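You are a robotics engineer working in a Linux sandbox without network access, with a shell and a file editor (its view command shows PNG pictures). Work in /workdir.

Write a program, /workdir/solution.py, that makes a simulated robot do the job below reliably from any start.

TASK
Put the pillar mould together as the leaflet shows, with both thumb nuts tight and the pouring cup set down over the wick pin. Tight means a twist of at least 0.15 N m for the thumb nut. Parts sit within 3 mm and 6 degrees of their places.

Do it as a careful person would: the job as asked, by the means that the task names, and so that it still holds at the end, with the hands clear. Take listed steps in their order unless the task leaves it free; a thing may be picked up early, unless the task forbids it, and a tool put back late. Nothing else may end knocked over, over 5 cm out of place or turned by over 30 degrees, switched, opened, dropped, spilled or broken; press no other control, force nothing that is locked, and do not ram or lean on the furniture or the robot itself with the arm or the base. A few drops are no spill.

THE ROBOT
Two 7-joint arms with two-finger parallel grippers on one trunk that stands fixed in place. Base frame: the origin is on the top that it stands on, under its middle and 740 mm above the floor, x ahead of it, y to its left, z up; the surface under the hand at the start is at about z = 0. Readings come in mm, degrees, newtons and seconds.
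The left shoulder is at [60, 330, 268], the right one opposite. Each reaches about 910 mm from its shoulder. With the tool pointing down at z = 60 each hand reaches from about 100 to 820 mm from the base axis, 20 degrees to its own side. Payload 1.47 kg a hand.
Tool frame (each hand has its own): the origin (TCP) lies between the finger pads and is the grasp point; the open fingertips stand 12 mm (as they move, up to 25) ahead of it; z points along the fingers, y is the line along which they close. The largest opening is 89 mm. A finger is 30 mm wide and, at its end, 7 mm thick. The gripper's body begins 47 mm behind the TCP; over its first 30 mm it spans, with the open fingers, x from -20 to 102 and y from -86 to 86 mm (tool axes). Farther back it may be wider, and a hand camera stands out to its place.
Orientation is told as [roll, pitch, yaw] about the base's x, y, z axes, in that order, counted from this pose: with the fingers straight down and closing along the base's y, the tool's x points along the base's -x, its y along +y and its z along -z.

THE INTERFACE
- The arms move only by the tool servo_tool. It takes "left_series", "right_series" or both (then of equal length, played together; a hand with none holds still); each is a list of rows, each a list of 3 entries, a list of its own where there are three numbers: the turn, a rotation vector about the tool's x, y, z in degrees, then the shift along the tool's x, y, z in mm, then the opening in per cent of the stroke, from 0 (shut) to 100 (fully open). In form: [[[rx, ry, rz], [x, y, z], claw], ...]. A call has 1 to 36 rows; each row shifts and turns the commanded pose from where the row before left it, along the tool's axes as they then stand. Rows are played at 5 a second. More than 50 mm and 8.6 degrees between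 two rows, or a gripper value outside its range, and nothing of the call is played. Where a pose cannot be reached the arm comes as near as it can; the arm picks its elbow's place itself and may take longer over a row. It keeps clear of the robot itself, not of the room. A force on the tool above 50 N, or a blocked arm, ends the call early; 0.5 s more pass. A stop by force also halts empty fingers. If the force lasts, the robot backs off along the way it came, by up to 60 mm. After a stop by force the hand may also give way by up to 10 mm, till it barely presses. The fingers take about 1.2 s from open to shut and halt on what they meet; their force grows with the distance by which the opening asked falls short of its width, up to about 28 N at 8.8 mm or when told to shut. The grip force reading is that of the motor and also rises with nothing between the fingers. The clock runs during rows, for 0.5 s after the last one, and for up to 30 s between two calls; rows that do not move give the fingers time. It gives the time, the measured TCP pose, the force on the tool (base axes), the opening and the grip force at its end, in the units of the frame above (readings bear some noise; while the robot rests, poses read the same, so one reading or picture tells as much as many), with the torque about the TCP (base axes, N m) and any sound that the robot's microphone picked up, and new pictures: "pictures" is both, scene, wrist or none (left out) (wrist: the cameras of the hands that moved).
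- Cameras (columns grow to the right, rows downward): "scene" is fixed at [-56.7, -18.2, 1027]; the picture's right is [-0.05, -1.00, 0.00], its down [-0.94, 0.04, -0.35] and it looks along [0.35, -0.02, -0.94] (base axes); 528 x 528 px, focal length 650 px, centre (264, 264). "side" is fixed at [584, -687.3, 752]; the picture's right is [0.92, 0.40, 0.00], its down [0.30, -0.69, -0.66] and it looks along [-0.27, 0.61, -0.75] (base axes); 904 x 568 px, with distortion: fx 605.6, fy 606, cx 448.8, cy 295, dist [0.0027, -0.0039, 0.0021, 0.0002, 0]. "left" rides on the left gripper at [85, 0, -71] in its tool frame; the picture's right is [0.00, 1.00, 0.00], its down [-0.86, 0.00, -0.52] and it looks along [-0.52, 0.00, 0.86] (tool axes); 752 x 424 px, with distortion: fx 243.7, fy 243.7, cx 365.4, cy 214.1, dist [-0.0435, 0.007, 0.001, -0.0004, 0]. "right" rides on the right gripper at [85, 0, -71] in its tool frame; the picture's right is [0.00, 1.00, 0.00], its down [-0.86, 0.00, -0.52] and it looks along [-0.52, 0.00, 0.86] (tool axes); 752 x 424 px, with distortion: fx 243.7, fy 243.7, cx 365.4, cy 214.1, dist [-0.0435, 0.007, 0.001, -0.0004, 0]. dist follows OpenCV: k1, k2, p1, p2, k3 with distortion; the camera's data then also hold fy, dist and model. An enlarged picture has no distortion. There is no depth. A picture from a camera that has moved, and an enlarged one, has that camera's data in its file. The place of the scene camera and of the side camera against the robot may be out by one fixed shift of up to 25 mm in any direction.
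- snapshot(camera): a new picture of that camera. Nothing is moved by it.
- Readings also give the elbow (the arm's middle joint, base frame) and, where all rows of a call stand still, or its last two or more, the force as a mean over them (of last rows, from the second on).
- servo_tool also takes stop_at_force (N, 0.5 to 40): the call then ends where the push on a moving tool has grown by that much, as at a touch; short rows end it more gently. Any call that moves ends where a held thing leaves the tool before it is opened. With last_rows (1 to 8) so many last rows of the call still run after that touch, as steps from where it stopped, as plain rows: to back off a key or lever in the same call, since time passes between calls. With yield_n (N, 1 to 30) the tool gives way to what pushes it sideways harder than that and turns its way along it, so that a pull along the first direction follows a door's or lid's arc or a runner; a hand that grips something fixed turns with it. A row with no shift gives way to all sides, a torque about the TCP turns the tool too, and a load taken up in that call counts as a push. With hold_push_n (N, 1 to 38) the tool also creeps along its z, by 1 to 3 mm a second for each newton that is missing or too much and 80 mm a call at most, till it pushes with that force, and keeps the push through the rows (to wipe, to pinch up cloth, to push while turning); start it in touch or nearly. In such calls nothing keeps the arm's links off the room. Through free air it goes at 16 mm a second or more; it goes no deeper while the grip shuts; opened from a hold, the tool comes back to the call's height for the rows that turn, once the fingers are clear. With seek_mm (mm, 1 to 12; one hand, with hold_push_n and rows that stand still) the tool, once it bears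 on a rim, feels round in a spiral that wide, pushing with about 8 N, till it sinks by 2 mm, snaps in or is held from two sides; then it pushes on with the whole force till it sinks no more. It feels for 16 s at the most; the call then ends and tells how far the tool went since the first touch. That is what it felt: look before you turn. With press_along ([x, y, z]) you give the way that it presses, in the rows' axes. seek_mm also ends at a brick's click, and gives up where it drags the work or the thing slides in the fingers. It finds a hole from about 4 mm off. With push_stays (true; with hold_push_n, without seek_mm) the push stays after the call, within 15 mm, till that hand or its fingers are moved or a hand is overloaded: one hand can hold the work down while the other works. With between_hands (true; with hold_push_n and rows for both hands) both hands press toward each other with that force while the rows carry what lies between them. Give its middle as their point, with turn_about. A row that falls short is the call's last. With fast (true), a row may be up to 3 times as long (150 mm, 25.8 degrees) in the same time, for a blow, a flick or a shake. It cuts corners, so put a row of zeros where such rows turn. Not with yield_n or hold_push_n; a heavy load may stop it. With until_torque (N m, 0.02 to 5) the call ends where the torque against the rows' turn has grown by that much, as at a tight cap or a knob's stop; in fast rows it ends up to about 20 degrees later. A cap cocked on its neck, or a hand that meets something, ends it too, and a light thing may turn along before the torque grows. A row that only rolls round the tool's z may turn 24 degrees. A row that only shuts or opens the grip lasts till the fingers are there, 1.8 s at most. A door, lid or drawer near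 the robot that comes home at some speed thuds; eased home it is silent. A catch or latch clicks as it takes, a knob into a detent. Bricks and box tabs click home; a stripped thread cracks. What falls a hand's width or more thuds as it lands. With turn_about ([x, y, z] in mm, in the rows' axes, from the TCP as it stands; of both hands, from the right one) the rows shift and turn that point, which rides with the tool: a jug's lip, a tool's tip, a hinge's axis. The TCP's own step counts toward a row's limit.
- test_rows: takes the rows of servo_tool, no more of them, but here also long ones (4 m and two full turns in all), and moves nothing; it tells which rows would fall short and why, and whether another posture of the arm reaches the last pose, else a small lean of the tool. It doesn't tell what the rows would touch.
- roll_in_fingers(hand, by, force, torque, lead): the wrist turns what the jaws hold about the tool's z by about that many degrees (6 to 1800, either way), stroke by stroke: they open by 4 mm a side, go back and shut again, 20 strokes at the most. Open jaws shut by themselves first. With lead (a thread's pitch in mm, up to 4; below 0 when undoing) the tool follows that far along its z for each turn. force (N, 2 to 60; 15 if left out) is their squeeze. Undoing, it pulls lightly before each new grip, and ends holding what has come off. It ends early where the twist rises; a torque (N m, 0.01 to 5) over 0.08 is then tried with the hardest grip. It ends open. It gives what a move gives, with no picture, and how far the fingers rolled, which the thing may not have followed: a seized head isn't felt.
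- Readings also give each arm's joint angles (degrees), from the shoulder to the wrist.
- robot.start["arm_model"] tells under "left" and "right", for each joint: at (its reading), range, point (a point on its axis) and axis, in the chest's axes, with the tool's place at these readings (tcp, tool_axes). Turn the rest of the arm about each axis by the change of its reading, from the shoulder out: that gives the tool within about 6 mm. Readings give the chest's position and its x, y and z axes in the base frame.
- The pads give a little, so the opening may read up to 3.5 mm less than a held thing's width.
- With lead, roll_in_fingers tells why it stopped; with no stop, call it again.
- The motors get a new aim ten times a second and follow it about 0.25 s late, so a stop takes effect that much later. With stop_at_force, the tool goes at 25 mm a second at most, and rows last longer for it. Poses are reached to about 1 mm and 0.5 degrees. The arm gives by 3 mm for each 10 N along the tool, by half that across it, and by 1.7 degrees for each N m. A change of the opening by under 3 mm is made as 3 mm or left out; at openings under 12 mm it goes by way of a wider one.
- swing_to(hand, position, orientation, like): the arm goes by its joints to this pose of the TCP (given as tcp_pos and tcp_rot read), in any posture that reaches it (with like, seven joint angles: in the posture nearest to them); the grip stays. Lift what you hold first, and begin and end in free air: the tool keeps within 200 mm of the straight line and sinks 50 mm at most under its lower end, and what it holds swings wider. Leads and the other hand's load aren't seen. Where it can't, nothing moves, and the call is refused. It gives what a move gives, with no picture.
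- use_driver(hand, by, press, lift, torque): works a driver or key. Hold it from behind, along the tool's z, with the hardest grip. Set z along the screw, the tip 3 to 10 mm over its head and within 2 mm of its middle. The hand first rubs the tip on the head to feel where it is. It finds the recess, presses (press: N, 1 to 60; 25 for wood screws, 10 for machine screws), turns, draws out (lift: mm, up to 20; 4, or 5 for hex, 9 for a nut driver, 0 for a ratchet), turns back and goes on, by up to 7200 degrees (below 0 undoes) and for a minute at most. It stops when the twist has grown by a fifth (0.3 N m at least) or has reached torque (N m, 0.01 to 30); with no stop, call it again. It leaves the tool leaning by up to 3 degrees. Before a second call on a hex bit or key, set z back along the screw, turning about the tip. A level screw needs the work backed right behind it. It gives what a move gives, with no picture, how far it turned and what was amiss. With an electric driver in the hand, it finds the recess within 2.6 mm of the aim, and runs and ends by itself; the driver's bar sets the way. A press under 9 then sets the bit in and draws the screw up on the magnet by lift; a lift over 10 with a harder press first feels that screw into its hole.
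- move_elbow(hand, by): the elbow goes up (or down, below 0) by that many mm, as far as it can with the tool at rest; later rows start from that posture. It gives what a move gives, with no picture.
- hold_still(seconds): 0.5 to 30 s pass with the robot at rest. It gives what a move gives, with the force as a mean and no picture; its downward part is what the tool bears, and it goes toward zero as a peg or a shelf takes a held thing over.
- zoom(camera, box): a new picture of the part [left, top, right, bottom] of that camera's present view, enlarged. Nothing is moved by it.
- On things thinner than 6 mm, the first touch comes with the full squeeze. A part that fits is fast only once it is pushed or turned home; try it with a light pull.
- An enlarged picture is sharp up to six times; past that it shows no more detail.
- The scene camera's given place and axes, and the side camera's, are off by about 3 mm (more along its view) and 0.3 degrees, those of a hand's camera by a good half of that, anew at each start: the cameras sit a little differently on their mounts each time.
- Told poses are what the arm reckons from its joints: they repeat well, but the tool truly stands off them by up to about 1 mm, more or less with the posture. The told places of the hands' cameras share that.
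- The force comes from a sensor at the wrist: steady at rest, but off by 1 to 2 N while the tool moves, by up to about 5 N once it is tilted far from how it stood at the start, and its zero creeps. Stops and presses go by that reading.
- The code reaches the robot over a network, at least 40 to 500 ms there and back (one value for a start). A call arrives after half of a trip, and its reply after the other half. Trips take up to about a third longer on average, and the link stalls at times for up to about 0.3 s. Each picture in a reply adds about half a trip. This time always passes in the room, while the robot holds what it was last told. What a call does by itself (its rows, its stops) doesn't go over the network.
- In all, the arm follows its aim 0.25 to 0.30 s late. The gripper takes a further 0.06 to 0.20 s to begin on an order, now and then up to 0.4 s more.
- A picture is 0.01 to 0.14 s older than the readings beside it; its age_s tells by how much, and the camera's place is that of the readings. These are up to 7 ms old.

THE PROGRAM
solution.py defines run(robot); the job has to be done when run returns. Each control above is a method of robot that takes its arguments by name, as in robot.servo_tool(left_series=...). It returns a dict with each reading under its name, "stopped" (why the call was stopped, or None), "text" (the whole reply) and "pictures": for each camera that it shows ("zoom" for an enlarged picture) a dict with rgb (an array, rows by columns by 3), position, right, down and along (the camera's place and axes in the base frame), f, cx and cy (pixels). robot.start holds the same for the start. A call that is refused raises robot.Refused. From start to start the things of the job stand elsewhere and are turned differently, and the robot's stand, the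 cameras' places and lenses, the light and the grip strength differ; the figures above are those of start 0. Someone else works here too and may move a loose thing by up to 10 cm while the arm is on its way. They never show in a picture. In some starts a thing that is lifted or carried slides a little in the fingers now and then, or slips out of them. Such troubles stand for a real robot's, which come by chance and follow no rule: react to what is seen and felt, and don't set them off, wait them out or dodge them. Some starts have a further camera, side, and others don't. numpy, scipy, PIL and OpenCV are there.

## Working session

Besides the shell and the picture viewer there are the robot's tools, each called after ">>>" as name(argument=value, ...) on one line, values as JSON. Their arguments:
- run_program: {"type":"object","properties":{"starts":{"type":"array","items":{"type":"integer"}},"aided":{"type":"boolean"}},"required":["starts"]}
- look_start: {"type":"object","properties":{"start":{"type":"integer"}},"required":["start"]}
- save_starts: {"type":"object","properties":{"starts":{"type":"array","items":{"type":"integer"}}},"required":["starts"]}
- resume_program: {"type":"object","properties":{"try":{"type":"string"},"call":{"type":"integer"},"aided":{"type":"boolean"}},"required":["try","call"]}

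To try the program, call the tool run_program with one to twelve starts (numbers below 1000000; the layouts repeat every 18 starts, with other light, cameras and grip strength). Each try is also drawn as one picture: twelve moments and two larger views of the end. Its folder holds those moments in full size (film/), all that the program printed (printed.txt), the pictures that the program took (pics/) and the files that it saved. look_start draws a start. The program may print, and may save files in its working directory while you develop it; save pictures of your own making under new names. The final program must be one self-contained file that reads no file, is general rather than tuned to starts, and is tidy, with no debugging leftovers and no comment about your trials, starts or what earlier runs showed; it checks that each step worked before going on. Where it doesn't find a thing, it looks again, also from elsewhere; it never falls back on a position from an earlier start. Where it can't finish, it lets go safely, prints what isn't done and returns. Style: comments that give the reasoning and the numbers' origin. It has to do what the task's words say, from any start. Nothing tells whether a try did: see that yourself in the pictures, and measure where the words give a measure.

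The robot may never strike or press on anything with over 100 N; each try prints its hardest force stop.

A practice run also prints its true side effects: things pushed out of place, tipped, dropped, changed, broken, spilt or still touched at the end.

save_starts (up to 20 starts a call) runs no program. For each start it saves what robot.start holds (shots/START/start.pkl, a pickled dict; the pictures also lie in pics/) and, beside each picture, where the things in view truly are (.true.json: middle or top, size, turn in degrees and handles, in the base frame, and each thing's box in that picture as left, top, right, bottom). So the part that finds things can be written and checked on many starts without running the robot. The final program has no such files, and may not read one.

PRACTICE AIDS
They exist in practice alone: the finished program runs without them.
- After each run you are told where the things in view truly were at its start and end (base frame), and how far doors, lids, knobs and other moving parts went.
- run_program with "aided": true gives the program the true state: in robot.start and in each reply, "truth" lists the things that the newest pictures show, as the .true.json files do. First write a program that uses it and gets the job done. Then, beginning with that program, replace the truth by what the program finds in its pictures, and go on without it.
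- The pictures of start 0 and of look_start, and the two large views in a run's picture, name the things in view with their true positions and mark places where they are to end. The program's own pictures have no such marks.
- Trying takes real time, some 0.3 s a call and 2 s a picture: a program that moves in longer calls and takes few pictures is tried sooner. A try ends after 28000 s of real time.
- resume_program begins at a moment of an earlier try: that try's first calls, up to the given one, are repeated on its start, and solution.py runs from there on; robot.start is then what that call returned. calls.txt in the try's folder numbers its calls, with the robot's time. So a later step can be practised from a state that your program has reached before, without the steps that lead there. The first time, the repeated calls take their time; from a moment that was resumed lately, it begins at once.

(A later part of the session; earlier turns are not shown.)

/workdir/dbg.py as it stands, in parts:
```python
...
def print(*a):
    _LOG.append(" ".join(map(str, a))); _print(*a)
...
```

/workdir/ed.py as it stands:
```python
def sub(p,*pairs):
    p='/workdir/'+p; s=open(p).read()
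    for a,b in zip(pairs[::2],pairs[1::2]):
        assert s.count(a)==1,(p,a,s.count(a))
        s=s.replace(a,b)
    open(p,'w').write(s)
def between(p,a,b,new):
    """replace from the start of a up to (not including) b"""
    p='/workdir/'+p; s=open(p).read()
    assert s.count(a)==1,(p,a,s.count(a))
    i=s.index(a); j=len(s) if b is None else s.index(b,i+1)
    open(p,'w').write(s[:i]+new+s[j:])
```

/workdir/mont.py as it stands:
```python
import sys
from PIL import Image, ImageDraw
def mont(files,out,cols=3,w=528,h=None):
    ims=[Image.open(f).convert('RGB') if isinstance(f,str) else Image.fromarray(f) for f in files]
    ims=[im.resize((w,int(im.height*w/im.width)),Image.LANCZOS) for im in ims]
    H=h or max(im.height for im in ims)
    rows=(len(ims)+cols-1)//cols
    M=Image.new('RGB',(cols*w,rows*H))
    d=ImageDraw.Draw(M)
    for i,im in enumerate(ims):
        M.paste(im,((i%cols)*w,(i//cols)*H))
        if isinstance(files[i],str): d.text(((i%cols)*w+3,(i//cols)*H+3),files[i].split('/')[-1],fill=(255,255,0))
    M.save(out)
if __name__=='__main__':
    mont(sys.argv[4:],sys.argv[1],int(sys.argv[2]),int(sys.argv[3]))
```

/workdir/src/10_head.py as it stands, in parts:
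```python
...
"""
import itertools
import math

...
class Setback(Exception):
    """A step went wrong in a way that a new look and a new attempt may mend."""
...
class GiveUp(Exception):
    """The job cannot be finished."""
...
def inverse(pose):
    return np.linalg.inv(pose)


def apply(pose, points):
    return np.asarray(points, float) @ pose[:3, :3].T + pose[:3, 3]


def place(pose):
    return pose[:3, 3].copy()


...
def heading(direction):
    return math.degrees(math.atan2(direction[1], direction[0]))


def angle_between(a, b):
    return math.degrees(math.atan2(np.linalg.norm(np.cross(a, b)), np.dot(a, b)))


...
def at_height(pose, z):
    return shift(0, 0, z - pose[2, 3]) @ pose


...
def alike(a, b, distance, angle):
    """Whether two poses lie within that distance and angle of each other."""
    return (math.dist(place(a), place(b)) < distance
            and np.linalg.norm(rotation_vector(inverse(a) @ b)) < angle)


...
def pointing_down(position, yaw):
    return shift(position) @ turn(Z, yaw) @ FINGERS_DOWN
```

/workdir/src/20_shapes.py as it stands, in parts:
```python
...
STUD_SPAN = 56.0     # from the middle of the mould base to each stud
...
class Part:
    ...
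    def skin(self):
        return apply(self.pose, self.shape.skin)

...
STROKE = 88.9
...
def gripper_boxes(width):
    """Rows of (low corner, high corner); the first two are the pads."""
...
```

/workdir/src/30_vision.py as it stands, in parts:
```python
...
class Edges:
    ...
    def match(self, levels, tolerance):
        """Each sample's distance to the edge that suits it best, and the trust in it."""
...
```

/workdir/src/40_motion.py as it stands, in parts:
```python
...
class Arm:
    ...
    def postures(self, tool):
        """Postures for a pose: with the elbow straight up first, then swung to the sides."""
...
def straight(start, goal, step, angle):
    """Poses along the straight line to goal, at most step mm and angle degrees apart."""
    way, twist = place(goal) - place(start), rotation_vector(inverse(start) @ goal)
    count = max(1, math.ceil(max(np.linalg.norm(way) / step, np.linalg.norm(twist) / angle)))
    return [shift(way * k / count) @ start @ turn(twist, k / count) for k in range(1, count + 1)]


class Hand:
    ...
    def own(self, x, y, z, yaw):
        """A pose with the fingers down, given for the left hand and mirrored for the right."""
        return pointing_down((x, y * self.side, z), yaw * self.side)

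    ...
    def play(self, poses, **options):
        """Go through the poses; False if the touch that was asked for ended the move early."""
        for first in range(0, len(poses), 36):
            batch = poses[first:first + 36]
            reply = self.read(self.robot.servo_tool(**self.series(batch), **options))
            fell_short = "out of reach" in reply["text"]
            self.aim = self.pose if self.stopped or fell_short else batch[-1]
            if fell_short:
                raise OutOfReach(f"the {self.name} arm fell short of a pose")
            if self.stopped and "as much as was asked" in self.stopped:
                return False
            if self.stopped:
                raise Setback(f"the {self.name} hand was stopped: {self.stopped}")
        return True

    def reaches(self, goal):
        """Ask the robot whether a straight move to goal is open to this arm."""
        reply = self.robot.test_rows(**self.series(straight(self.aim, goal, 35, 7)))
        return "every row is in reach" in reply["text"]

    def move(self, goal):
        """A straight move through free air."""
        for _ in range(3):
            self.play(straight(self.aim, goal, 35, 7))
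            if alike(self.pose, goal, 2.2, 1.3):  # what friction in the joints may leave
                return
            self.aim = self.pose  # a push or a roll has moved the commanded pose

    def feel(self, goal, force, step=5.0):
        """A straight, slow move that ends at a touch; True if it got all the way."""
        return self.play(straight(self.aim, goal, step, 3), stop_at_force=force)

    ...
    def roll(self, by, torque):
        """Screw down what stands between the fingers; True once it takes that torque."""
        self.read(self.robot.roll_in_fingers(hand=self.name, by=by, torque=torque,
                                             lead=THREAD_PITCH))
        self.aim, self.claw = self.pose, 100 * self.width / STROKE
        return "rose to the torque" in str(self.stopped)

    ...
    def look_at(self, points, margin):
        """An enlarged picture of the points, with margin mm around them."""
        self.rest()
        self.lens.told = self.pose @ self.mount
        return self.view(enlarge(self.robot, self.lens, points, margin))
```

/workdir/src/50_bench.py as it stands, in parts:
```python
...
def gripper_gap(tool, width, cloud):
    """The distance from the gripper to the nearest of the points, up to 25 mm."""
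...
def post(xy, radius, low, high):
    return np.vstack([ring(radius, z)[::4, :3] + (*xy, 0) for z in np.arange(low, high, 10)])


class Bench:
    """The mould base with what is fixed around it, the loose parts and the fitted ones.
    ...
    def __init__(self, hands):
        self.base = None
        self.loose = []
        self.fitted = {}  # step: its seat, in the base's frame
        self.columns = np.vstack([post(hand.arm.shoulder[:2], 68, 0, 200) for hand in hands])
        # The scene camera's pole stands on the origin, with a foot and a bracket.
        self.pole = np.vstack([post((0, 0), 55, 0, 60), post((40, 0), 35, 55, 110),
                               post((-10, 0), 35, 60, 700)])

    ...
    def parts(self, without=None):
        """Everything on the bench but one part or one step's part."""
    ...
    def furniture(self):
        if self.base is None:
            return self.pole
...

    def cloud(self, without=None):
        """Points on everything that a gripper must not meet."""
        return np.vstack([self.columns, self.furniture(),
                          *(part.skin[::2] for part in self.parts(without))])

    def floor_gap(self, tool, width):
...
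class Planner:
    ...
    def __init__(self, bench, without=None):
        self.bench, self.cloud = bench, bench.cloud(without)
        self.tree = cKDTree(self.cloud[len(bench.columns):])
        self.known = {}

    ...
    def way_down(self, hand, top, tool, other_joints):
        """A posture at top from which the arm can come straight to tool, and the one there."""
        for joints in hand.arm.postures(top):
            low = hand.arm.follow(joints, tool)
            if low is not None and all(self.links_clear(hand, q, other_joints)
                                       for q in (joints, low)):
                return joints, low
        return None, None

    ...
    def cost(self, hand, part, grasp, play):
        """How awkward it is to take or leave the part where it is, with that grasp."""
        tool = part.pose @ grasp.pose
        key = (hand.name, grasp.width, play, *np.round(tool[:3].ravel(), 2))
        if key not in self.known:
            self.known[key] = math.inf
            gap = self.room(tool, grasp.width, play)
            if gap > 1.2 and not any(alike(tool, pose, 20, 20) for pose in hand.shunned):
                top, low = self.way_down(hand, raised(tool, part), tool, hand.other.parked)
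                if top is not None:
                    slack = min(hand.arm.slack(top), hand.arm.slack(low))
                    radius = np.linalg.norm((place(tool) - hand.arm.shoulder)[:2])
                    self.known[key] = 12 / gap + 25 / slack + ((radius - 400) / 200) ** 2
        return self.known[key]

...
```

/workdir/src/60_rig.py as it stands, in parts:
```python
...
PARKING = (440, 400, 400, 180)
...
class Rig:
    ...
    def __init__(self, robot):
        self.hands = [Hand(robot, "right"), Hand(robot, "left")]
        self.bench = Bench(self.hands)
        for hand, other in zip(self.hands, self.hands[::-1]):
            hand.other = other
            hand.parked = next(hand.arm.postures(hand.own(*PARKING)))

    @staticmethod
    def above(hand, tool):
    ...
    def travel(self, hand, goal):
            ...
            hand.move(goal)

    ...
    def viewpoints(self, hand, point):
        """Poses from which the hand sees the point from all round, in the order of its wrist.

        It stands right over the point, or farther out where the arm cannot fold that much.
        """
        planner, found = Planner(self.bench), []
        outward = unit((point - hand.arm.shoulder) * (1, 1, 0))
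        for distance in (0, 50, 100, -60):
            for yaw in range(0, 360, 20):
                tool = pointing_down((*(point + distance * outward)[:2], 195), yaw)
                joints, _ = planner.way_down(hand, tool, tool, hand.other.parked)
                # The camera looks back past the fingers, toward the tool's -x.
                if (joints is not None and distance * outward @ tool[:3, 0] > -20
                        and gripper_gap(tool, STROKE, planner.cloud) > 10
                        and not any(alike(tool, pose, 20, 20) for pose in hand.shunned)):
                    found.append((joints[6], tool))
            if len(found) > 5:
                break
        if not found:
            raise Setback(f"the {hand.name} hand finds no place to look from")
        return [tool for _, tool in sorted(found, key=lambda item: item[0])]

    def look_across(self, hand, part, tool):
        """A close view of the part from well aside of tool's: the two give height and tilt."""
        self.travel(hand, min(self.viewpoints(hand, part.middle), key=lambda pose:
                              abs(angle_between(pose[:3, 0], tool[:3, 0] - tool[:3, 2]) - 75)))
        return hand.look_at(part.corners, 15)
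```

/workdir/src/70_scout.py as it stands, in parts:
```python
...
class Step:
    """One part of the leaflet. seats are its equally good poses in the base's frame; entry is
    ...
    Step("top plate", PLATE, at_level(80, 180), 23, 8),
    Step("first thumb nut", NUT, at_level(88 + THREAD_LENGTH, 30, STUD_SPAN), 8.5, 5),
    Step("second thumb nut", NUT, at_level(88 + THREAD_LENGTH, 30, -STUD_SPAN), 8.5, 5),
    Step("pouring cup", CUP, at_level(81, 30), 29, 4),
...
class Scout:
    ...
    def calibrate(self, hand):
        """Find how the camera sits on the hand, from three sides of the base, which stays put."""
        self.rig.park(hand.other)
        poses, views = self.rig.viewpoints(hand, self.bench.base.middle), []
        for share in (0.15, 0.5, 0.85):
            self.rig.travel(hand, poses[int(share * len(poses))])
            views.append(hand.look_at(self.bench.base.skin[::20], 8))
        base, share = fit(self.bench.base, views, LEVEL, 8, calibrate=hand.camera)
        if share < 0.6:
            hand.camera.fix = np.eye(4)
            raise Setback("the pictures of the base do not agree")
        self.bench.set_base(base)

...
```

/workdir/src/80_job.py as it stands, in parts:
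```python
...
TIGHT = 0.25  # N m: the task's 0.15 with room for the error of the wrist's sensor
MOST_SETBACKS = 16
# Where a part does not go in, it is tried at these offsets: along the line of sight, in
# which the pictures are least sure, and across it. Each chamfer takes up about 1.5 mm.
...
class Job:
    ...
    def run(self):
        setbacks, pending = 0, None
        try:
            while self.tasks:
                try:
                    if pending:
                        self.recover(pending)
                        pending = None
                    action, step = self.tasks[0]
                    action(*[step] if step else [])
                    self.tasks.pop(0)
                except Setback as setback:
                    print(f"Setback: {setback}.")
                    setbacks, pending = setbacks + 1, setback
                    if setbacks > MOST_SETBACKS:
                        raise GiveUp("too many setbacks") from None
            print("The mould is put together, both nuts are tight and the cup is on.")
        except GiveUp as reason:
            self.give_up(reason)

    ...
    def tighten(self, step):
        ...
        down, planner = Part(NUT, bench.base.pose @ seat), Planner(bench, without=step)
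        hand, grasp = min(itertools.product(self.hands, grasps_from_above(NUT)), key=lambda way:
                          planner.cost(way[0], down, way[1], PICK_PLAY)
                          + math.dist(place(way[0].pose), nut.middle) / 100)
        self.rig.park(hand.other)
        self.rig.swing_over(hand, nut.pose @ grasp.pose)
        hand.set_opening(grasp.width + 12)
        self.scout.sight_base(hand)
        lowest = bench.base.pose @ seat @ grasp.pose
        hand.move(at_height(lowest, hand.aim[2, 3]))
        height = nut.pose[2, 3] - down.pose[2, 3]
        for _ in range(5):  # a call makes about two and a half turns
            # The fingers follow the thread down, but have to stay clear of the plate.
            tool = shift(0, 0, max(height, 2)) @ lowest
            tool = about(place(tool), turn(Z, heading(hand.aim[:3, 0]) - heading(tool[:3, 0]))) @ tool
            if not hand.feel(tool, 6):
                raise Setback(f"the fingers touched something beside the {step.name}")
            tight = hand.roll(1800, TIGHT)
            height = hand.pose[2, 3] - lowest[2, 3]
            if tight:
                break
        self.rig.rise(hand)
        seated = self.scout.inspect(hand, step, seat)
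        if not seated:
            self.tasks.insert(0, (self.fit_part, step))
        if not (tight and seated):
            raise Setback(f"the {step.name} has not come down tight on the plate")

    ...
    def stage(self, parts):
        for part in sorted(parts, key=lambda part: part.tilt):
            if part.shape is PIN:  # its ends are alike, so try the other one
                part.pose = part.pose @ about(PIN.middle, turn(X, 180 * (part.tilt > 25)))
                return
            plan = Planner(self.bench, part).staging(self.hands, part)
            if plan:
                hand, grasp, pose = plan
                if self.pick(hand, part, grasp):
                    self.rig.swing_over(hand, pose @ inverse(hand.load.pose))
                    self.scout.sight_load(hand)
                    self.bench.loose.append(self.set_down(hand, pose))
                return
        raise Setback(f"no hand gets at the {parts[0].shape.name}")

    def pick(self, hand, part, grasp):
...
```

```bash
cd /workdir && cat t5.py vt.py ed.py build.sh
```

```text
from vt import *
class Fake:
    def __init__(s,n): s.start=dev.start(n)
def world(n):
    job=Job(Fake(n)); b=job.bench; T=dev.truth(n)
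    for t in T:
        if t['name']=='mould base': b.set_base(Part(BASE,shift(*t['centre'][:2],9)@turn(Z,t['yaw'])))
    seen=[]
    for t in T:
        sh=SH.get(t['name'])
        if sh is None or sh is BASE: continue
        p=resting(sh,turn(Z,t['yaw']+(180 if sh is HALF and 0 else 0))@turn(X,t['tilt']),t['centre'],t['foot_top_z'][0] if t['tilt']!=55 else 0)
        b.loose.append(p)
    return job
def gdesc(h,tool): return f"{h.name[0]} at {place(tool).round()} lean {angle_between(tool[:3,2],-Z):.0f} x{heading(tool[:3,0]):.0f}"
if __name__=='__main__':
  for n in map(int,sys.argv[1:]):
    job=world(n); b=job.bench; print('start',n,place(b.base.pose))
    for step in STEPS:
        t=time.process_time()
        for k in range(4):
            parts=[p for p in b.loose if p.shape is step.shape]
            c,h,g,seat,p=job.plan(step,parts)
            if h: break
            p=min(parts,key=lambda p:p.tilt); plan=Planner(b,p).staging(job.hands,p)
            if not plan: print('   NO STAGING',desc(p)); break
            h2,g2,pose=plan
            print(f"   stage {desc(p)}: w{g2.width} c{g2.cost:.1f} {gdesc(h2,p.pose@g2.pose)} -> {gdesc(h2,pose@g2.pose)} tilt {Part(p.shape,pose).tilt:.0f} cpu {time.process_time()-t:.1f}")
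            p.pose=resting(p.shape,shift(-place(pose))@pose,Part(p.shape,pose).middle,9).pose
        if not h: print('   FAIL',step.name); b.loose.remove(p); b.fitted[step]=job.free_seats(step)[0]; continue
        if c>12 or time.process_time()-t>3: print(f"  {step.name} cost {c:.1f} gc {g.cost} {gdesc(h,p.pose@g.pose)} -> {gdesc(h,b.base.pose@seat@g.pose)} cpu {time.process_time()-t:.1f}")
        b.loose.remove(p); b.fitted[step]=seat if step.shape is not NUT else shift(0,0,-6.5)@seat
"""offline tools: F=Fits(run); F.show([n..],out); F.views(n)"""
import sys,time,pickle,glob
exec(''.join(open(f).read()+'\n' for f in sorted(glob.glob('/workdir/src/[1-8]*.py'))))
import dev
from mont import mont
np.set_printoptions(precision=2,suppress=True,linewidth=200)
SH={s.name:s for s in (BASE,HALF,COLLAR,PLATE,NUT,CUP,PIN,STAND,BAR)}
def overlay(view,parts,others=()):
    im=np.clip(view.rgb,0,255).astype(np.uint8).copy()
    for part in parts:
        e=Edges(part,view,[o for o in (*others,*parts) if o is not part],0.7,False)
        if not len(e.local): continue
        for a,o in zip(view.project(apply(part.pose,e.local)),e.hits(part.pose)): cv2.circle(im,(int(a[0]*8),int(a[1]*8)),9,(0,255,0) if o else (255,0,0),-1,cv2.LINE_AA,3)
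    return im
def desc(p): return f"{p.shape.name} mid {p.middle.round(2)} yaw {heading(p.pose[:3,0]):.2f} tilt {p.tilt:.2f} axis {p.axis.round(2)}"
def rundir(r):
    r,_,s=str(r).partition('_'); return glob.glob(f'/workdir/runs/{int(r):03d}_start{s or chr(42)}')[0]
class Fits:
    def __init__(s,r):
        s.V,S=pickle.load(open(rundir(r)+'/fits.pkl','rb')); s.S={f['n']:f for f in S}
    def view(s,i,fix=None):
        pic,name,tool,width,gain,call=s.V[i]; pic=dict(pic); pic['rgb']=cv2.imdecode(pic['rgb'],1)
        c=Camera(name)
        if fix is not None: c.fix=fix
        return View(pic,c,tool,width,gain)
    def get(s,n):
        f=s.S[n]; sh=SH[f['shape']]
        return Part(sh,f['pose']),Part(sh,f['out']),[s.view(i,b) for i,a,b in f['views']],[Part(SH[a],p) for a,p in f['others']],f
    def show(s,ns,out='/workdir/v/f.png',cols=2,w=600,crop=True):
        ims=[]
        for n in ns:
            a,b,views,others,f=s.get(n)
            for v in views: ims.append(cropped(overlay(v,[b],others),v,b) if crop else overlay(v,[b],others))
        tile(ims,out,cols,w)
def cropped(im,v,p,m=25):
    px=v.project(p.skin); lo=np.clip(px.min(0)-m,0,v.size).astype(int); hi=np.clip(px.max(0)+m,0,v.size).astype(int)
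    return im[lo[1]:hi[1],lo[0]:hi[0]] if (hi-lo).min()>10 else im
def tile(ims,out='/workdir/v/f.png',cols=3,h=420):
    ims=[cv2.resize(i,None,fx=min(h/i.shape[0],1.8*h/i.shape[1]),fy=min(h/i.shape[0],1.8*h/i.shape[1]),interpolation=cv2.INTER_AREA if i.shape[0]>h else cv2.INTER_CUBIC) for i in ims]
    rows=[np.hstack([np.pad(i,((0,h+2-i.shape[0]),(0,3),(0,0))) for i in ims[k:k+cols]]) for k in range(0,len(ims),cols)]
    W=max(r.shape[1] for r in rows); cv2.imwrite(out,np.vstack([np.pad(r,((0,0),(0,W-r.shape[1]),(0,0))) for r in rows])[...,::-1])
if __name__=='__main__':
    Fits(sys.argv[1]).show([int(a) for a in sys.argv[2].split(',')],cols=int(sys.argv[3]) if len(sys.argv)>3 else 4,w=int(sys.argv[4]) if len(sys.argv)>4 else 420)
def sub(p,*pairs):
    p='/workdir/'+p; s=open(p).read()
    for a,b in zip(pairs[::2],pairs[1::2]):
        assert s.count(a)==1,(p,a,s.count(a))
        s=s.replace(a,b)
    open(p,'w').write(s)
def between(p,a,b,new):
    """replace from the start of a up to (not including) b"""
    p='/workdir/'+p; s=open(p).read()
    assert s.count(a)==1,(p,a,s.count(a))
    i=s.index(a); j=len(s) if b is None else s.index(b,i+1)
    open(p,'w').write(s[:i]+new+s[j:])
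#!/bin/bash
cd /workdir
python3 - "$@" <<'PY'
import glob,sys
text="\n\n\n".join(open(f).read().strip("\n") for f in sorted(glob.glob("src/*.py")))+"\n"
for extra in sys.argv[1:]: text+=open(extra+".py").read()
open("solution.py","w").write(text); compile(text,"solution.py","exec"); print(len(text.splitlines()),"lines")
PY
```

```bash
cd /workdir && cat > t7.py <<'EOF'
from vt import *
import re
rows=[l for l in open('runs/012_start4/log.txt') if l[0]=='r']
sh=np.array([60,330.])
out=[]
for l in rows:
    m=re.match(r'r (\d+),(\d+),(\d+) y(\d+)',l); x,y,z,yaw=map(int,m.groups())
    if 'stretched' in l: continue
    ok='every row' in l
    pole=post(sh,0.1,205,335); col=post(sh,0.1,0,200)
    def gap(cloud):
        best=1e9
        for zz in np.linspace(250,z,6):
            tool=pointing_down((x,y,zz),yaw); boxes=gripper_boxes(STROKE)
            local=apply(inverse(tool),cloud)
            o=np.maximum(boxes[:,0]-local[:,None],local[:,None]-boxes[:,1]).clip(0)
            best=min(best,math.sqrt(np.square(o).sum(2).min()))
        return best
    out.append((round(gap(pole)),round(gap(col)),ok,x,y,z,yaw))
for o in sorted(out):
    if o[0]<135: print(o)
EOF
python3 t7.py | tr '\n' ' '
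```

```text
(31, 31, False, 159, 262, 40, 225) (31, 60, False, 159, 262, 195, 225) (41, 41, False, 193, 333, 40, 90) (41, 41, False, 193, 333, 40, 270) (41, 66, False, 193, 333, 195, 90) (41, 66, False, 193, 333, 195, 270) (56, 56, False, 185, 273, 40, 225) (56, 76, False, 185, 273, 195, 225) (57, 57, False, 159, 262, 40, 90) (57, 57, False, 159, 262, 40, 270) (57, 71, False, 159, 262, 195, 90) (57, 71, False, 159, 262, 195, 270) (61, 61, False, 185, 273, 40, 90) (61, 61, False, 185, 273, 40, 270) (61, 80, False, 185, 273, 195, 90) (61, 80, False, 185, 273, 195, 270) (64, 64, False, 159, 262, 40, 180) (64, 86, False, 159, 262, 195, 180) (67, 67, False, 159, 262, 40, 135) (67, 105, False, 159, 262, 195, 135) (71, 71, False, 193, 333, 40, 135) (71, 71, False, 200, 262, 40, 225) (71, 88, True, 200, 262, 195, 225) (71, 89, False, 193, 333, 195, 135) (72, 72, True, 193, 333, 40, 225) (72, 91, True, 193, 333, 195, 225) (79, 79, False, 200, 262, 40, 90) (79, 79, False, 200, 262, 40, 270) (79, 94, False, 200, 262, 195, 90) (79, 94, False, 200, 262, 195, 270) (82, 82, True, 193, 333, 40, 180) (82, 115, True, 193, 333, 195, 180) (83, 83, True, 185, 273, 40, 135) (83, 114, True, 185, 273, 195, 135) (84, 84, False, 185, 273, 40, 180) (84, 110, False, 185, 273, 195, 180) (101, 101, True, 200, 262, 40, 135) (101, 130, True, 200, 262, 195, 135) (102, 102, True, 200, 262, 40, 180) (102, 126, True, 200, 262, 195, 180) (124, 124, True, 167, 145, 40, 270) (124, 142, True, 167, 145, 195, 270) (125, 125, False, 167, 145, 40, 225) (125, 135, False, 167, 145, 195, 225) 
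```

```bash
cd /workdir && cat > e.py <<'EOF'
from ed import *
sub('src/50_bench.py',
'''        self.columns = np.vstack([post(hand.arm.shoulder[:2], 68, 0, 200) for hand in hands])
''',
'''        # The robot refuses to bring a gripper nearer than 85 mm to the axis of its own
        # column, or to that of the other column and the shoulder on it.
        self.columns = {hand: np.vstack([post(hand.arm.shoulder[:2], 85, 0, 200),
                                         post(hand.other.arm.shoulder[:2], 87, 0, 340)])
                        for hand in hands}
''',
'''        return np.vstack([self.columns, self.furniture(),
                          *(part.skin[::2] for part in self.parts(without))])
''',
'''        return np.vstack([self.furniture(), *(part.skin[::2] for part in self.parts(without))])
''',
'''        self.tree = cKDTree(self.cloud[len(bench.columns):])
''',
'''        self.tree = cKDTree(self.cloud)
''',
'''        for joints in hand.arm.postures(top):
            low =''',
'''        if hand.shuns(tool) or any(gripper_gap(pose, STROKE, self.bench.columns[hand]) == 0
                                   for pose in straight(top, tool, 50, 90) + [top]):
            return None, None
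        for joints in hand.arm.postures(top):
            low =''',
'''            if gap > 1.2 and not any(alike(tool, pose, 20, 20) for pose in hand.shunned):
''','''            if gap > 1.2:
''')
sub('src/60_rig.py',
'''        self.bench = Bench(self.hands)
        for hand, other in zip(self.hands, self.hands[::-1]):
            hand.other = other
            hand.parked = next(hand.arm.postures(hand.own(*PARKING)))
''','''        for hand, other in zip(self.hands, self.hands[::-1]):
            hand.other = other
            hand.parked = next(hand.arm.postures(hand.own(*PARKING)))
        self.bench = Bench(self.hands)
''',
'''                        and gripper_gap(tool, STROKE, planner.cloud) > 10
                        and not any(alike(tool, pose, 20, 20) for pose in hand.shunned)):
''','''                        and gripper_gap(tool, STROKE, planner.cloud) > 10):
''',
'''        if not found:
            raise Setback(f"the {hand.name} hand finds no place to look from")
''','')
between('src/60_rig.py','''        self.travel(hand, min(self.viewpoints''',None,
'''        for pose in sorted(self.viewpoints(hand, part.middle), key=lambda pose: abs(
                angle_between(pose[:3, 0], tool[:3, 0] - tool[:3, 2]) - 75)):
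            try:
                self.travel(hand, pose)
                break
            except OutOfReach:
                continue
        return hand.look_at(part.corners, 15)
''')
sub('src/40_motion.py',
'''            if fell_short:
                raise''','''            if fell_short:
                self.shunned.append(poses[-1])
                raise''',
'''    def reaches(self, goal):''','''    def shuns(self, tool):
        """Whether the hand has failed at about that pose, or straight above or below it."""
        return any(alike(tool, at_height(pose, tool[2, 3]), 15, 15) for pose in self.shunned)

    def reaches(self, goal):''')
sub('src/70_scout.py',
'''        for share in (0.15, 0.5, 0.85):
''','''        if len(poses) < 3:
            raise GiveUp(f"the {hand.name} hand does not reach over the mould base")
        for share in (0.15, 0.5, 0.85):
''',
'STUD_SPAN), 8.5, 5),\n    Step("second','STUD_SPAN), 8.5, 10),\n    Step("second',
'-STUD_SPAN), 8.5, 5),','-STUD_SPAN), 8.5, 10),')
between('src/80_job.py','''        lowest = bench.base.pose @ seat @ grasp.pose
''','''            if tight:
''','''        lowest = place(bench.base.pose @ seat @ grasp.pose)

        def tool(height):
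            return pointing_down(lowest + height * Z, heading(-hand.aim[:3, 0]))

        hand.move(tool(hand.aim[2, 3] - lowest[2]))
        height = nut.pose[2, 3] - down.pose[2, 3]
        for _ in range(5):  # a call makes about two and a half turns
            # The fingers follow the thread down, but have to stay clear of the plate.
            if not hand.feel(tool(max(height, 2)), 6):
                raise Setback(f"the fingers touched something beside the {step.name}")
            tight = hand.roll(1800, TIGHT)
            height = hand.pose[2, 3] - lowest[2]
''')
sub('src/80_job.py',
'MOST_SETBACKS = 16\n','MOST_SETBACKS = 8  # in a row, at one task\n',
'''                    self.tasks.pop(0)
''','''                    self.tasks.pop(0)
                    setbacks = 0
''',
'''        raise Setback(f"no hand gets at the {parts[0].shape.name}")
''','''        for hand in self.hands:  # what failed before deserves another chance now
            hand.shunned.clear()
        raise Setback(f"no hand gets at the {parts[0].shape.name}")
''')
EOF
python3 e.py && time python3 t5.py 1 2 3 4 5 9 10 11 14 15
```

```text
start 1 [363.  30.   9.]
   stage thumb nut mid [ 540.   -253.     10.79] yaw 96.00 tilt 55.00 axis [0.81 0.09 0.57]: w25.4 c2.1 r at [ 546. -252.   35.] lean 10 x6 -> r at [ 463. -331.   38.] lean 45 x90 tilt 0 cpu 0.6
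start 2 [313.  80.   9.]
   stage mould half mid [252. 414.  49.] yaw -14.00 tilt 0.00 axis [0. 0. 1.]: w22 c0.1 l at [271. 409.  78.] lean 15 x166 -> l at [433. 444.  78.] lean 15 x-90 tilt 0 cpu 2.6
start 3 [363.  80.   9.]
   stage mould half mid [250. 321.  49.] yaw -33.00 tilt 0.00 axis [0. 0. 1.]: w50 c0.1 r at [249. 320.  77.] lean 15 x57 -> r at [ 483. -263.   77.] lean 15 x-90 tilt 0 cpu 1.6
start 4 [363.  80.   9.]
   stage mould half mid [159. 262.  11.] yaw 56.00 tilt 90.00 axis [ 0.83 -0.56  0.  ]: w50 c4.3 r at [191. 240.  27.] lean 45 x146 -> r at [271. 263.  87.] lean 45 x-135 tilt 0 cpu 1.2
start 5 [363.  80.   9.]
   stage mould half mid [240. 387.  49.] yaw -125.00 tilt 0.00 axis [0. 0. 1.]: w22 c0.1 l at [251. 403.  78.] lean 15 x55 -> l at [462. 425.  78.] lean 15 x-0 tilt 0 cpu 2.3
start 9 [363.  30.   9.]
   stage mould half mid [257. 357.  49.] yaw 119.00 tilt 0.00 axis [0. 0. 1.]: w22 c0.1 r at [266. 340.  78.] lean 15 x119 -> r at [283. 206.  78.] lean 15 x90 tilt 0 cpu 2.2
start 10 [363.  30.   9.]
   stage mould half mid [234.  50.  20.] yaw 162.00 tilt 90.00 axis [0.31 0.95 0.  ]: w50 c4.3 l at [246.  87.  36.] lean 45 x-108 -> l at [475. 267.  87.] lean 45 x45 tilt 0 cpu 0.9
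start 11 [313.  30.   9.]
   stage mould half mid [193. 333.  49.] yaw -169.00 tilt 0.00 axis [0. 0. 1.]: w22 c0.6 l at [214. 337.  77.] lean 30 x11 -> l at [308. 330.  77.] lean 30 x45 tilt 0 cpu 2.2
start 14 [313.  80.   9.]
   stage mould half mid [185. 273.  49.] yaw -46.00 tilt 0.00 axis [0. 0. 1.]: w22 c0.1 r at [198. 259.  78.] lean 15 x-46 -> r at [413. 286.  78.] lean 15 x-90 tilt 0 cpu 3.8
  second mould half cost 6.2 gc 0.0 l at [419. 305.  89.] lean 0 x-0 -> l at [330.  80. 107.] lean 0 x0 cpu 3.8
start 15 [313.  80.   9.]
   stage mould half mid [149.  13.  11.] yaw -15.00 tilt 90.00 axis [-0.26 -0.97  0.  ]: w56 c3.0 l at [154.  32.  33.] lean 0 x75 -> l at [413. 285.  42.] lean 0 x-90 tilt 90 cpu 1.9
   stage mould half mid [413. 305.  20.] yaw 180.00 tilt 90.00 axis [ 0.  1. -0.]: w50 c4.3 l at [413. 343.  36.] lean 45 x-90 -> l at [425. 317.  87.] lean 45 x45 tilt 0 cpu 2.9
real	0m46.346s
user	0m46.314s
sys	0m0.118s
```

```bash
cd /workdir && cat > e.py <<'EOF'
from ed import *
sub('src/80_job.py',
'MOST_SETBACKS = 8  # in a row, at one task\n','MOST_SETBACKS = 8  # at any one task\n',
'''                    setbacks = 0
''','',
'setbacks, pending = 0, None','setbacks, pending = collections.Counter(), None',
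'''                    setbacks, pending = setbacks + 1, setback
                    if setbacks > MOST_SETBACKS:
''','''                    pending = setback
                    setbacks[self.tasks[0]] += 1
                    if setbacks[self.tasks[0]] > MOST_SETBACKS:
''')
sub('src/10_head.py','import itertools\n','import collections\nimport itertools\n')
EOF
python3 e.py && ./build.sh dbg
```

```text
2039 lines
```

>>> run_program(starts=[1,4])

```text
start 1: the program ran to its end; ended at 649 s after 351 calls; force stops 0; side effects: none; picture: runs/013_start1/film.png
truly, at the start (base frame, mm): wick pin middle [413.0, 180.0, 75.0], turned -90.0 degrees; mould half middle [223.0, -45.0, 49.0], turned -137.0 degrees; mould half middle [224.0, 248.0, 49.0], turned 103.0 degrees; clamp collar middle [298.0, -190.0, 21.0], turned -90.0 degrees; top plate middle [403.0, -190.0, 21.0], turned -90.0 degrees; pouring cup middle [349.0, 339.0, 25.0], turned -142.0 degrees; thumb nut middle [495.0, -86.0, 16.0], turned -179.0 degrees; thumb nut middle [540.0, -253.0, 12.0], turned 96.0 degrees; mould base middle [363.0, 30.0, 70.0], turned -90.0 degrees; pillar mould leaflet middle [649.0, 34.0, 133.0], turned -90.0 degrees; grey work board middle [373.0, 30.0, 17.0], turned -90.0 degrees
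truly, at the end (base frame, mm): wick pin middle [363.0, 30.0, 75.0], turned -90.0 degrees; mould half middle [374.0, 30.0, 67.0], turned -90.0 degrees; mould half middle [351.0, 30.0, 67.0], turned 90.0 degrees; clamp collar middle [363.0, 30.0, 71.0], turned -90.0 degrees; top plate middle [363.0, 30.0, 111.0], turned 90.0 degrees; pouring cup middle [349.0, 339.0, 25.0], turned -142.0 degrees; thumb nut middle [362.0, -26.0, 122.0], turned 124.0 degrees; thumb nut middle [363.0, 86.0, 128.0], turned -34.0 degrees
Setback: the thumb nut has slipped out of the fingers.
Setback: the thumb nut has slipped out of the fingers.
Setback: the right arm has no posture for a pose.
Setback: the right arm has no posture for a pose.
Setback: the right arm has no posture for a pose.
Setback: the right arm has no posture for a pose.
Setback: the right arm has no posture for a pose.
Setback: the right arm has no posture for a pose.
Setback: the right arm has no posture for a pose.
Setback: the right arm has no posture for a pose.
Setback: the right arm has no posture for a pose.
Giving up: too many setbacks. Not done: tighten the second thumb nut, tighten the first thumb nut, fit the pouring cup.
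cpu 30 pictures 85 calls 351

start 4: the program ran to its end; ended at 1743 s after 857 calls; force stops 0; side effects: none; picture: runs/013_start4/film.png
truly, at the start (base frame, mm): wick pin middle [413.0, 230.0, 75.0], turned -90.0 degrees; mould half middle [239.0, -8.0, 49.0], turned 100.0 degrees; mould half middle [159.0, 262.0, 11.0], turned 56.0 degrees; clamp collar middle [298.0, -140.0, 21.0], turned -90.0 degrees; top plate middle [403.0, -140.0, 21.0], turned -90.0 degrees; pouring cup middle [401.0, 361.0, 25.0], turned 139.0 degrees; thumb nut middle [452.0, 187.0, 16.0], turned 151.0 degrees; thumb nut middle [460.0, -192.0, 16.0], turned -136.0 degrees; pillar mould leaflet middle [646.0, 83.0, 133.0], turned -92.0 degrees; mould base middle [363.0, 80.0, 70.0], turned -90.0 degrees; grey work board middle [373.0, 80.0, 17.0], turned -90.0 degrees
truly, at the end (base frame, mm): wick pin middle [361.0, 81.0, 75.0], turned -118.0 degrees; mould half middle [373.0, 82.0, 67.0], turned -89.0 degrees; mould half middle [350.0, 81.0, 67.0], turned 91.0 degrees; clamp collar middle [361.0, 81.0, 71.0], turned -89.0 degrees; top plate middle [361.0, 81.0, 111.0], turned -89.0 degrees; pouring cup middle [401.0, 361.0, 25.0], turned 139.0 degrees; thumb nut middle [360.0, 137.0, 122.0], turned -104.0 degrees; thumb nut middle [362.0, 25.0, 122.0], turned -6.0 degrees
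Setback: the right arm cannot swing there: it found no way there; nothing moved.
Setback: the right arm cannot swing there: it found no way there; nothing moved.
Setback: the right arm cannot swing there: it found no way there; nothing moved.
Setback: the right arm cannot swing there: it found no way there; nothing moved.
Setback: the right arm cannot swing there: it found no way there; nothing moved.
Setback: the right arm cannot swing there: it found no way there; nothing moved.
Setback: the mould half is not where it was.
Setback: the second thumb nut has not come down tight on the plate.
Setback: the thumb nut is not where it was.
Setback: the thumb nut is not where it was.
Setback: the thumb nut is not where it was.
Setback: the thumb nut is not where it was.
Setback: the thumb nut is not where it was.
Setback: the thumb nut is not where it was.
Setback: the thumb nut is not where it was.
Giving up: the second thumb nut is not to be found. Not done: fit the second thumb nut, tighten the second thumb nut, tighten the first thumb nut, fit the pouring cup.
cpu 141 pictures 242 calls 845
```

```bash
cd /workdir; ./L 13_1 | awk '/confirm<pick thumb nut/{f=1} f' | grep -vE "home_in|test_rows every" | head -90 | cut -c1-185
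```

```text
   fit60 confirm<pick thumb nut (494.31,-86.05,16.92) yaw 0.01 tilt 0.07 share 0.98 moved (-0.4,0.6,0.3) (0.1,-0.0,0.0)
   fit61 confirm<pick thumb nut (494.78,-85.97,15.96) yaw -179.98 tilt 179.95 share 0.64 moved (0.5,0.1,-1.0) (0.0,-0.0,0.0)
   fit62 confirm<pick thumb nut (497.70,-86.09,13.29) yaw -179.99 tilt 160.43 share 0.77 moved (3.4,-0.0,-3.6) (-0.5,-19.5,-0.1)
#222 t309 feel<pick R (494.3,-86.4,60.6) (-0.1,0.0,-59.9) F(0.1,0.7,0.8) Tz0.01 w43.6 stop=4
   fit63 confirm<pick thumb nut (494.75,-86.02,15.81) yaw 0.01 tilt 0.08 share 0.94 moved (0.4,0.0,-1.1) (-0.1,-0.0,-0.0)
   fit64 confirm<pick thumb nut (494.85,-86.50,19.09) yaw -179.99 tilt 179.97 share 0.70 moved (0.1,-0.5,3.3) (0.0,-0.0,-0.0)
   fit65 confirm<pick thumb nut (494.74,-85.82,20.71) yaw 179.95 tilt 164.12 share 0.66 moved (-0.0,0.2,4.9) (1.8,-15.7,0.2)
#225 t311 move<pick R (494.4,-86.4,60.0) (0.0,0.0,-59.9) F(0.0,0.7,0.8) Tz0.01 w43.6
#226 t313 feel<pick R (494.9,-86.2,37.1) (0.0,0.0,-59.9) F(-0.2,0.8,1.0) Tz0.01 w43.6 stop=4
#227 t314 set_opening<pick R (494.8,-86.2,37.2) (0.0,0.0,-59.9) F(0.0,0.7,0.7) Tz0.01 w25.7
#228 t316 feel<pick R (494.9,-86.8,67.1) (0.0,0.0,-59.9) F(0.1,0.6,0.3) Tz0.0 w25.7 stop=15
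#229 t318 move<rise R (494.1,-86.1,197.0) (-0.1,0.0,-59.9) F(-0.1,0.5,-0.1) Tz0.0 w25.7
Setback: the thumb nut has slipped out of the fingers.
   fit66 by_colour [ 539.46 -253.21] thumb nut (539.52,-253.60,10.09) yaw 84.16 tilt 53.92 score 0.83
   fit67 by_colour [ 539.46 -253.21] pouring cup (550.37,-256.50,32.90) yaw 173.83 tilt 91.90 score 0.44
   fit68 by_colour [475.79 -73.53] thumb nut (475.53,-73.84,17.02) yaw -0.00 tilt 0.07 score 0.89
   fit69 by_colour [475.79 -73.53] pouring cup (481.79,-90.28,32.09) yaw -81.45 tilt 90.09 score 0.34
   fit70 by_colour [344.83 343.35] thumb nut (334.56,336.32,26.98) yaw -71.44 tilt 107.19 score 0.51
   fit71 by_colour [344.83 343.35] pouring cup (348.66,338.93,24.52) yaw -0.00 tilt 0.11 score 0.97
   fit72 confirm<pick thumb nut (476.26,-72.83,17.39) yaw -0.01 tilt 0.09 share 0.96 moved (0.7,1.0,0.4) (-0.0,0.1,-0.0)
   fit73 confirm<pick thumb nut (472.84,-72.83,17.46) yaw 180.00 tilt 179.96 share 0.56 moved (-3.4,0.0,0.1) (0.0,0.0,0.0)
   fit74 confirm<pick thumb nut (473.60,-72.64,15.35) yaw -179.81 tilt 161.63 share 0.67 moved (-2.7,0.2,-2.0) (1.2,18.3,-0.0)
#249 t350 feel<pick R (476.5,-72.9,60.6) (0.0,0.0,119.9) F(0.1,0.6,0.7) Tz0.0 w43.6 stop=4
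   fit75 confirm<pick thumb nut (475.85,-72.86,16.15) yaw -0.06 tilt 0.13 share 0.94 moved (-0.4,-0.0,-1.2) (0.1,0.1,-0.0)
   fit76 confirm<pick thumb nut (475.63,-72.52,19.67) yaw 179.94 tilt 179.94 share 0.65 moved (-0.2,0.3,3.5) (-0.0,0.1,-0.0)
   fit77 confirm<pick thumb nut (475.73,-72.88,22.16) yaw -179.74 tilt 161.27 share 0.63 moved (-0.1,-0.0,6.0) (0.9,18.6,0.2)
#252 t352 move<pick R (476.6,-73.0,59.8) (0.0,0.0,119.9) F(0.0,0.8,0.9) Tz0.01 w43.6
#253 t354 feel<pick R (476.0,-73.0,36.9) (0.0,0.0,119.9) F(-0.2,0.7,0.8) Tz0.0 w43.6 stop=4
#254 t355 set_opening<pick R (476.0,-73.0,37.0) (0.0,0.0,119.9) F(0.0,0.8,1.0) Tz0.0 w25.7
#255 t357 feel<pick R (476.1,-73.4,66.8) (0.0,0.0,119.9) F(0.0,0.7,0.4) Tz0.0 w25.7 stop=15
#256 t358 move<rise R (475.3,-74.1,196.5) (0.0,0.0,119.9) F(0.0,0.7,0.2) Tz0.01 w25.7
   fit78 sight_load<insert thumb nut (363.11,-27.32,175.31) yaw -0.06 tilt 0.27 share 0.99 moved (0.4,0.0,-0.3) (0.1,0.0,0.0)
   fit79 sight_base<insert mould base (362.72,29.77,69.49) yaw -90.02 tilt 0.03 share 0.96 moved (0.0,-0.0,-0.0) (-0.0,0.0,0.1)
#262 t362 move<lower R (362.9,-25.8,195.7) (0.0,0.0,119.9) F(-0.1,0.4,0.4) Tz0.0 w25.7
#263 t364 feel<lower R (362.8,-26.4,166.5) (0.0,0.0,119.9) F(0.1,0.8,0.6) Tz0.0 w25.7 stop=4
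   fit80 sight_load<insert thumb nut (362.74,-26.60,146.19) yaw -0.05 tilt 0.15 share 0.98 moved (0.0,0.0,-0.1) (-0.1,0.3,-0.0)
   fit81 sight_base<insert mould base (362.77,29.85,69.49) yaw -90.02 tilt 0.03 share 0.98 moved (0.0,0.1,-0.0) (-0.0,0.0,-0.0)
#271 t370 feel<insert R (362.6,-26.2,148.6) (0.0,0.0,119.9) F(-2.3,-2.1,7.7) Tz0.02 w25.7 stop=10
#272 t372 set_opening<release R (362.6,-26.2,148.6) (0.0,0.0,119.9) F(-0.1,0.7,0.7) Tz0.01 w34.3
#273 t373 move<rise R (362.0,-26.6,192.2) (0.1,-0.2,120.4) F(-0.3,0.7,0.9) Tz0.0 w34.3
   fit82 inspect<fit_part thumb nut (362.87,-26.87,129.02) yaw -0.02 tilt 0.70 share 0.93 moved (0.1,-0.7,0.5) (-0.2,-0.7,0.0)
#278 t378 set_opening<tighten R (362.8,-26.7,192.3) (0.0,0.0,-150.1) F(0.0,0.9,0.8) Tz0.0 w37.3
   fit83 sight_base<tighten mould base (362.47,29.88,69.49) yaw -90.40 tilt 0.03 share 0.93 moved (-0.3,0.0,-0.0) (-0.0,0.0,-0.4)
#281 t381 move<tighten R (362.8,-26.7,192.3) (0.0,0.0,-150.1) F(-0.1,0.7,0.8) Tz0.0 w37.3
#282 t383 feel<tighten R (362.1,-26.9,148.7) (0.0,-0.1,-150.1) F(-0.3,0.9,0.9) Tz0.01 w37.3 stop=6
#283 t447 roll<tighten R (362.6,-26.2,145.5) (0.8,-0.2,69.4) F(-0.2,1.1,1.0) Tz0.01 w38.3 by=1800 torq=0.25 lead=1.0 ['fingers rolled: 1040.0', 'strokes: 7']
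#284 t448 feel<tighten R (362.4,-26.0,145.5) (0.1,-0.1,69.4) F(-0.3,1.0,0.8) Tz0.01 w38.3 stop=6
#285 t509 roll<tighten R (362.4,-26.6,143.3) (0.8,-0.1,68.9) F(0.4,1.2,0.5) Tz0.0 w38.3 by=1800 torq=0.25 lead=1.0 ['fingers rolled: 900.0', 'strokes: 6']
#286 t510 feel<tighten R (362.5,-25.6,144.6) (0.1,0.0,68.9) F(0.3,1.1,0.4) Tz0.0 w38.3 stop=6
#287 t552 roll<tighten R (362.0,-26.5,143.7) (0.3,0.0,-119.9) F(0.1,1.2,0.8) Tz0.0 w38.3 by=1800 torq=0.25 lead=1.0 STOP the twist at the wrist rose to the torque asked for ['fingers ro
#288 t553 move<rise R (361.3,-27.0,192.4) (0.3,0.1,-119.9) F(-0.1,0.9,0.6) Tz0.01 w38.3
   fit84 inspect<tighten thumb nut (362.78,-25.44,122.77) yaw -90.40 tilt 0.48 share 0.95 moved (0.7,0.7,0.8) (0.5,0.0,-0.0)
   fit85 confirm<pick thumb nut (539.65,-252.79,11.40) yaw 83.56 tilt 52.87 share 0.83 moved (0.1,0.8,1.3) (0.3,-1.1,-0.5)
   fit86 confirm<pick thumb nut (542.62,-251.90,11.57) yaw -94.07 tilt 120.50 share 0.72 moved (3.0,0.9,0.2) (-1.0,6.6,1.4)
#296 t564 set_opening<pick R (544.8,-252.5,194.2) (-0.3,-7.8,179.6) F(0.1,1.2,1.0) Tz0.03 w43.6
#297 t570 feel<pick R (544.7,-252.7,62.7) (-0.3,-7.8,179.6) F(0.1,0.9,1.1) Tz0.02 w43.6 stop=4
   fit87 confirm<pick thumb nut (539.72,-252.86,11.02) yaw 84.12 tilt 52.19 share 0.88 moved (0.1,-0.1,-0.4) (-0.5,-0.7,0.7)
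   fit88 confirm<pick thumb nut (543.69,-252.58,14.15) yaw -99.42 tilt 133.20 share 0.74 moved (4.0,0.3,3.1) (2.3,-5.5,-3.0)
#300 t572 move<pick R (544.2,-252.5,62.7) (0.1,-7.2,-179.9) F(0.1,1.2,0.8) Tz0.03 w43.6
#301 t574 feel<pick R (544.4,-252.7,35.6) (0.1,-7.2,-179.9) F(-0.2,1.3,0.7) Tz0.03 w43.6 stop=4
#302 t576 set_opening<pick R (544.3,-252.7,35.5) (0.1,-7.2,-179.9) F(0.2,1.2,0.8) Tz0.03 w25.7
#303 t577 feel<pick R (544.8,-252.5,66.2) (0.0,-7.2,-179.9) F(0.1,1.1,0.2) Tz0.01 w25.7 stop=15
#304 t579 move<rise R (544.3,-252.9,208.3) (0.0,-7.3,-179.9) F(0.2,1.1,0.5) Tz0.02 w25.7
Setback: the thumb nut has slipped out of the fingers.
   fit89 by_colour [ 467.25 -189.79] thumb nut (466.49,-189.36,16.78) yaw 0.01 tilt 0.09 score 0.74
   fit90 by_colour [ 467.25 -189.79] pouring cup (471.86,-180.38,24.04) yaw -0.01 tilt 0.10 score 0.25
   fit91 by_colour [344.58 343.63] thumb nut (332.65,336.64,22.40) yaw -63.23 tilt 105.31 score 0.52
   fit92 by_colour [344.58 343.63] pouring cup (348.51,339.09,24.64) yaw -0.00 tilt 0.13 score 0.97
   fit93 confirm<pick thumb nut (466.25,-189.29,16.77) yaw -0.00 tilt 0.10 share 0.92 moved (-0.2,0.1,-0.0) (0.1,-0.0,-0.0)
   fit94 confirm<pick thumb nut (466.16,-189.22,17.01) yaw 179.99 tilt 179.98 share 0.63 moved (-0.1,0.1,0.2) (0.0,-0.0,-0.0)
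   fit95 confirm<pick thumb nut (468.44,-187.54,14.58) yaw 178.42 tilt 161.57 share 0.70 moved (2.2,1.7,-2.2) (10.7,-14.9,-0.1)
#322 t609 set_opening<pick R (465.6,-188.5,192.7) (0.2,-0.1,-30.1) F(0.1,1.2,0.9) Tz-0.01 w42.9
#323 t615 feel<pick R (466.5,-188.6,59.5) (0.2,-0.1,-30.1) F(0.1,1.0,1.1) Tz-0.01 w42.9 stop=4
   fit96 confirm<pick thumb nut (466.57,-188.89,16.00) yaw -0.03 tilt 0.18 share 0.91 moved (0.3,0.4,-0.8) (-0.2,0.0,-0.0)
   fit97 confirm<pick thumb nut (467.11,-189.06,19.42) yaw 179.98 tilt 179.96 share 0.64 moved (0.5,-0.2,3.4) (0.0,-0.0,0.0)
   fit98 confirm<pick thumb nut (466.57,-188.80,20.87) yaw 178.58 tilt 161.82 share 0.60 moved (-0.0,0.1,4.9) (11.9,-13.9,0.1)
#326 t618 move<pick R (466.2,-188.8,59.2) (0.2,-0.1,-30.1) F(0.0,1.0,1.1) Tz-0.01 w42.9
#327 t619 feel<pick R (466.2,-188.2,35.5) (0.1,-0.1,-30.1) F(0.1,0.8,0.7) Tz-0.01 w42.9 stop=4
#328 t620 set_opening<pick R (466.1,-188.5,35.3) (0.1,-0.1,-30.1) F(0.0,1.0,1.1) Tz0.0 w25.7
#329 t622 feel<pick R (466.4,-188.6,66.3) (0.1,-0.1,-30.1) F(0.1,0.9,0.7) Tz-0.01 w25.7 stop=15
#330 t624 move<rise R (467.4,-189.2,193.5) (0.1,0.0,-30.2) F(0.0,1.2,0.8) Tz0.0 w25.7
   fit99 sight_load<insert thumb nut (363.00,84.69,175.78) yaw -0.25 tilt 0.44 share 0.98 moved (0.6,-0.0,-0.6) (0.0,0.4,-0.0)
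   fit100 sight_base<insert mould base (362.45,29.61,69.49) yaw -90.45 tilt 0.03 share 0.97 moved (-0.0,-0.3,0.0) (-0.0,0.0,-0.1)
#336 t630 move<lower R (362.7,85.7,194.2) (0.2,-0.4,-30.3) F(0.1,0.9,0.7) Tz0.0 w25.7
#337 t632 feel<lower R (362.8,85.6,164.3) (0.2,-0.3,-30.3) F(-0.1,1.0,0.9) Tz-0.01 w25.7 stop=4
   fit101 sight_load<insert thumb nut (362.73,85.94,146.18) yaw -0.27 tilt 0.47 share 0.96 moved (0.1,0.0,-0.1) (0.0,0.4,-0.0)
   fit102 sight_base<insert mould base (362.49,29.73,69.49) yaw -90.44 tilt 0.03 share 0.96 moved (0.0,0.1,0.0) (0.0,0.0,0.0)
#345 t638 feel<insert R (362.3,86.2,147.6) (0.0,-0.6,-30.2) F(-2.0,1.5,5.9) Tz0.01 w25.7 stop=10
#346 t640 set_opening<release R (362.3,86.2,147.5) (0.0,-0.6,-30.3) F(0.1,1.3,1.0) Tz0.0 w34.3
#347 t641 move<rise R (361.9,84.7,192.3) (0.0,-0.6,-30.3) F(0.0,1.3,1.0) Tz-0.01 w34.3
```

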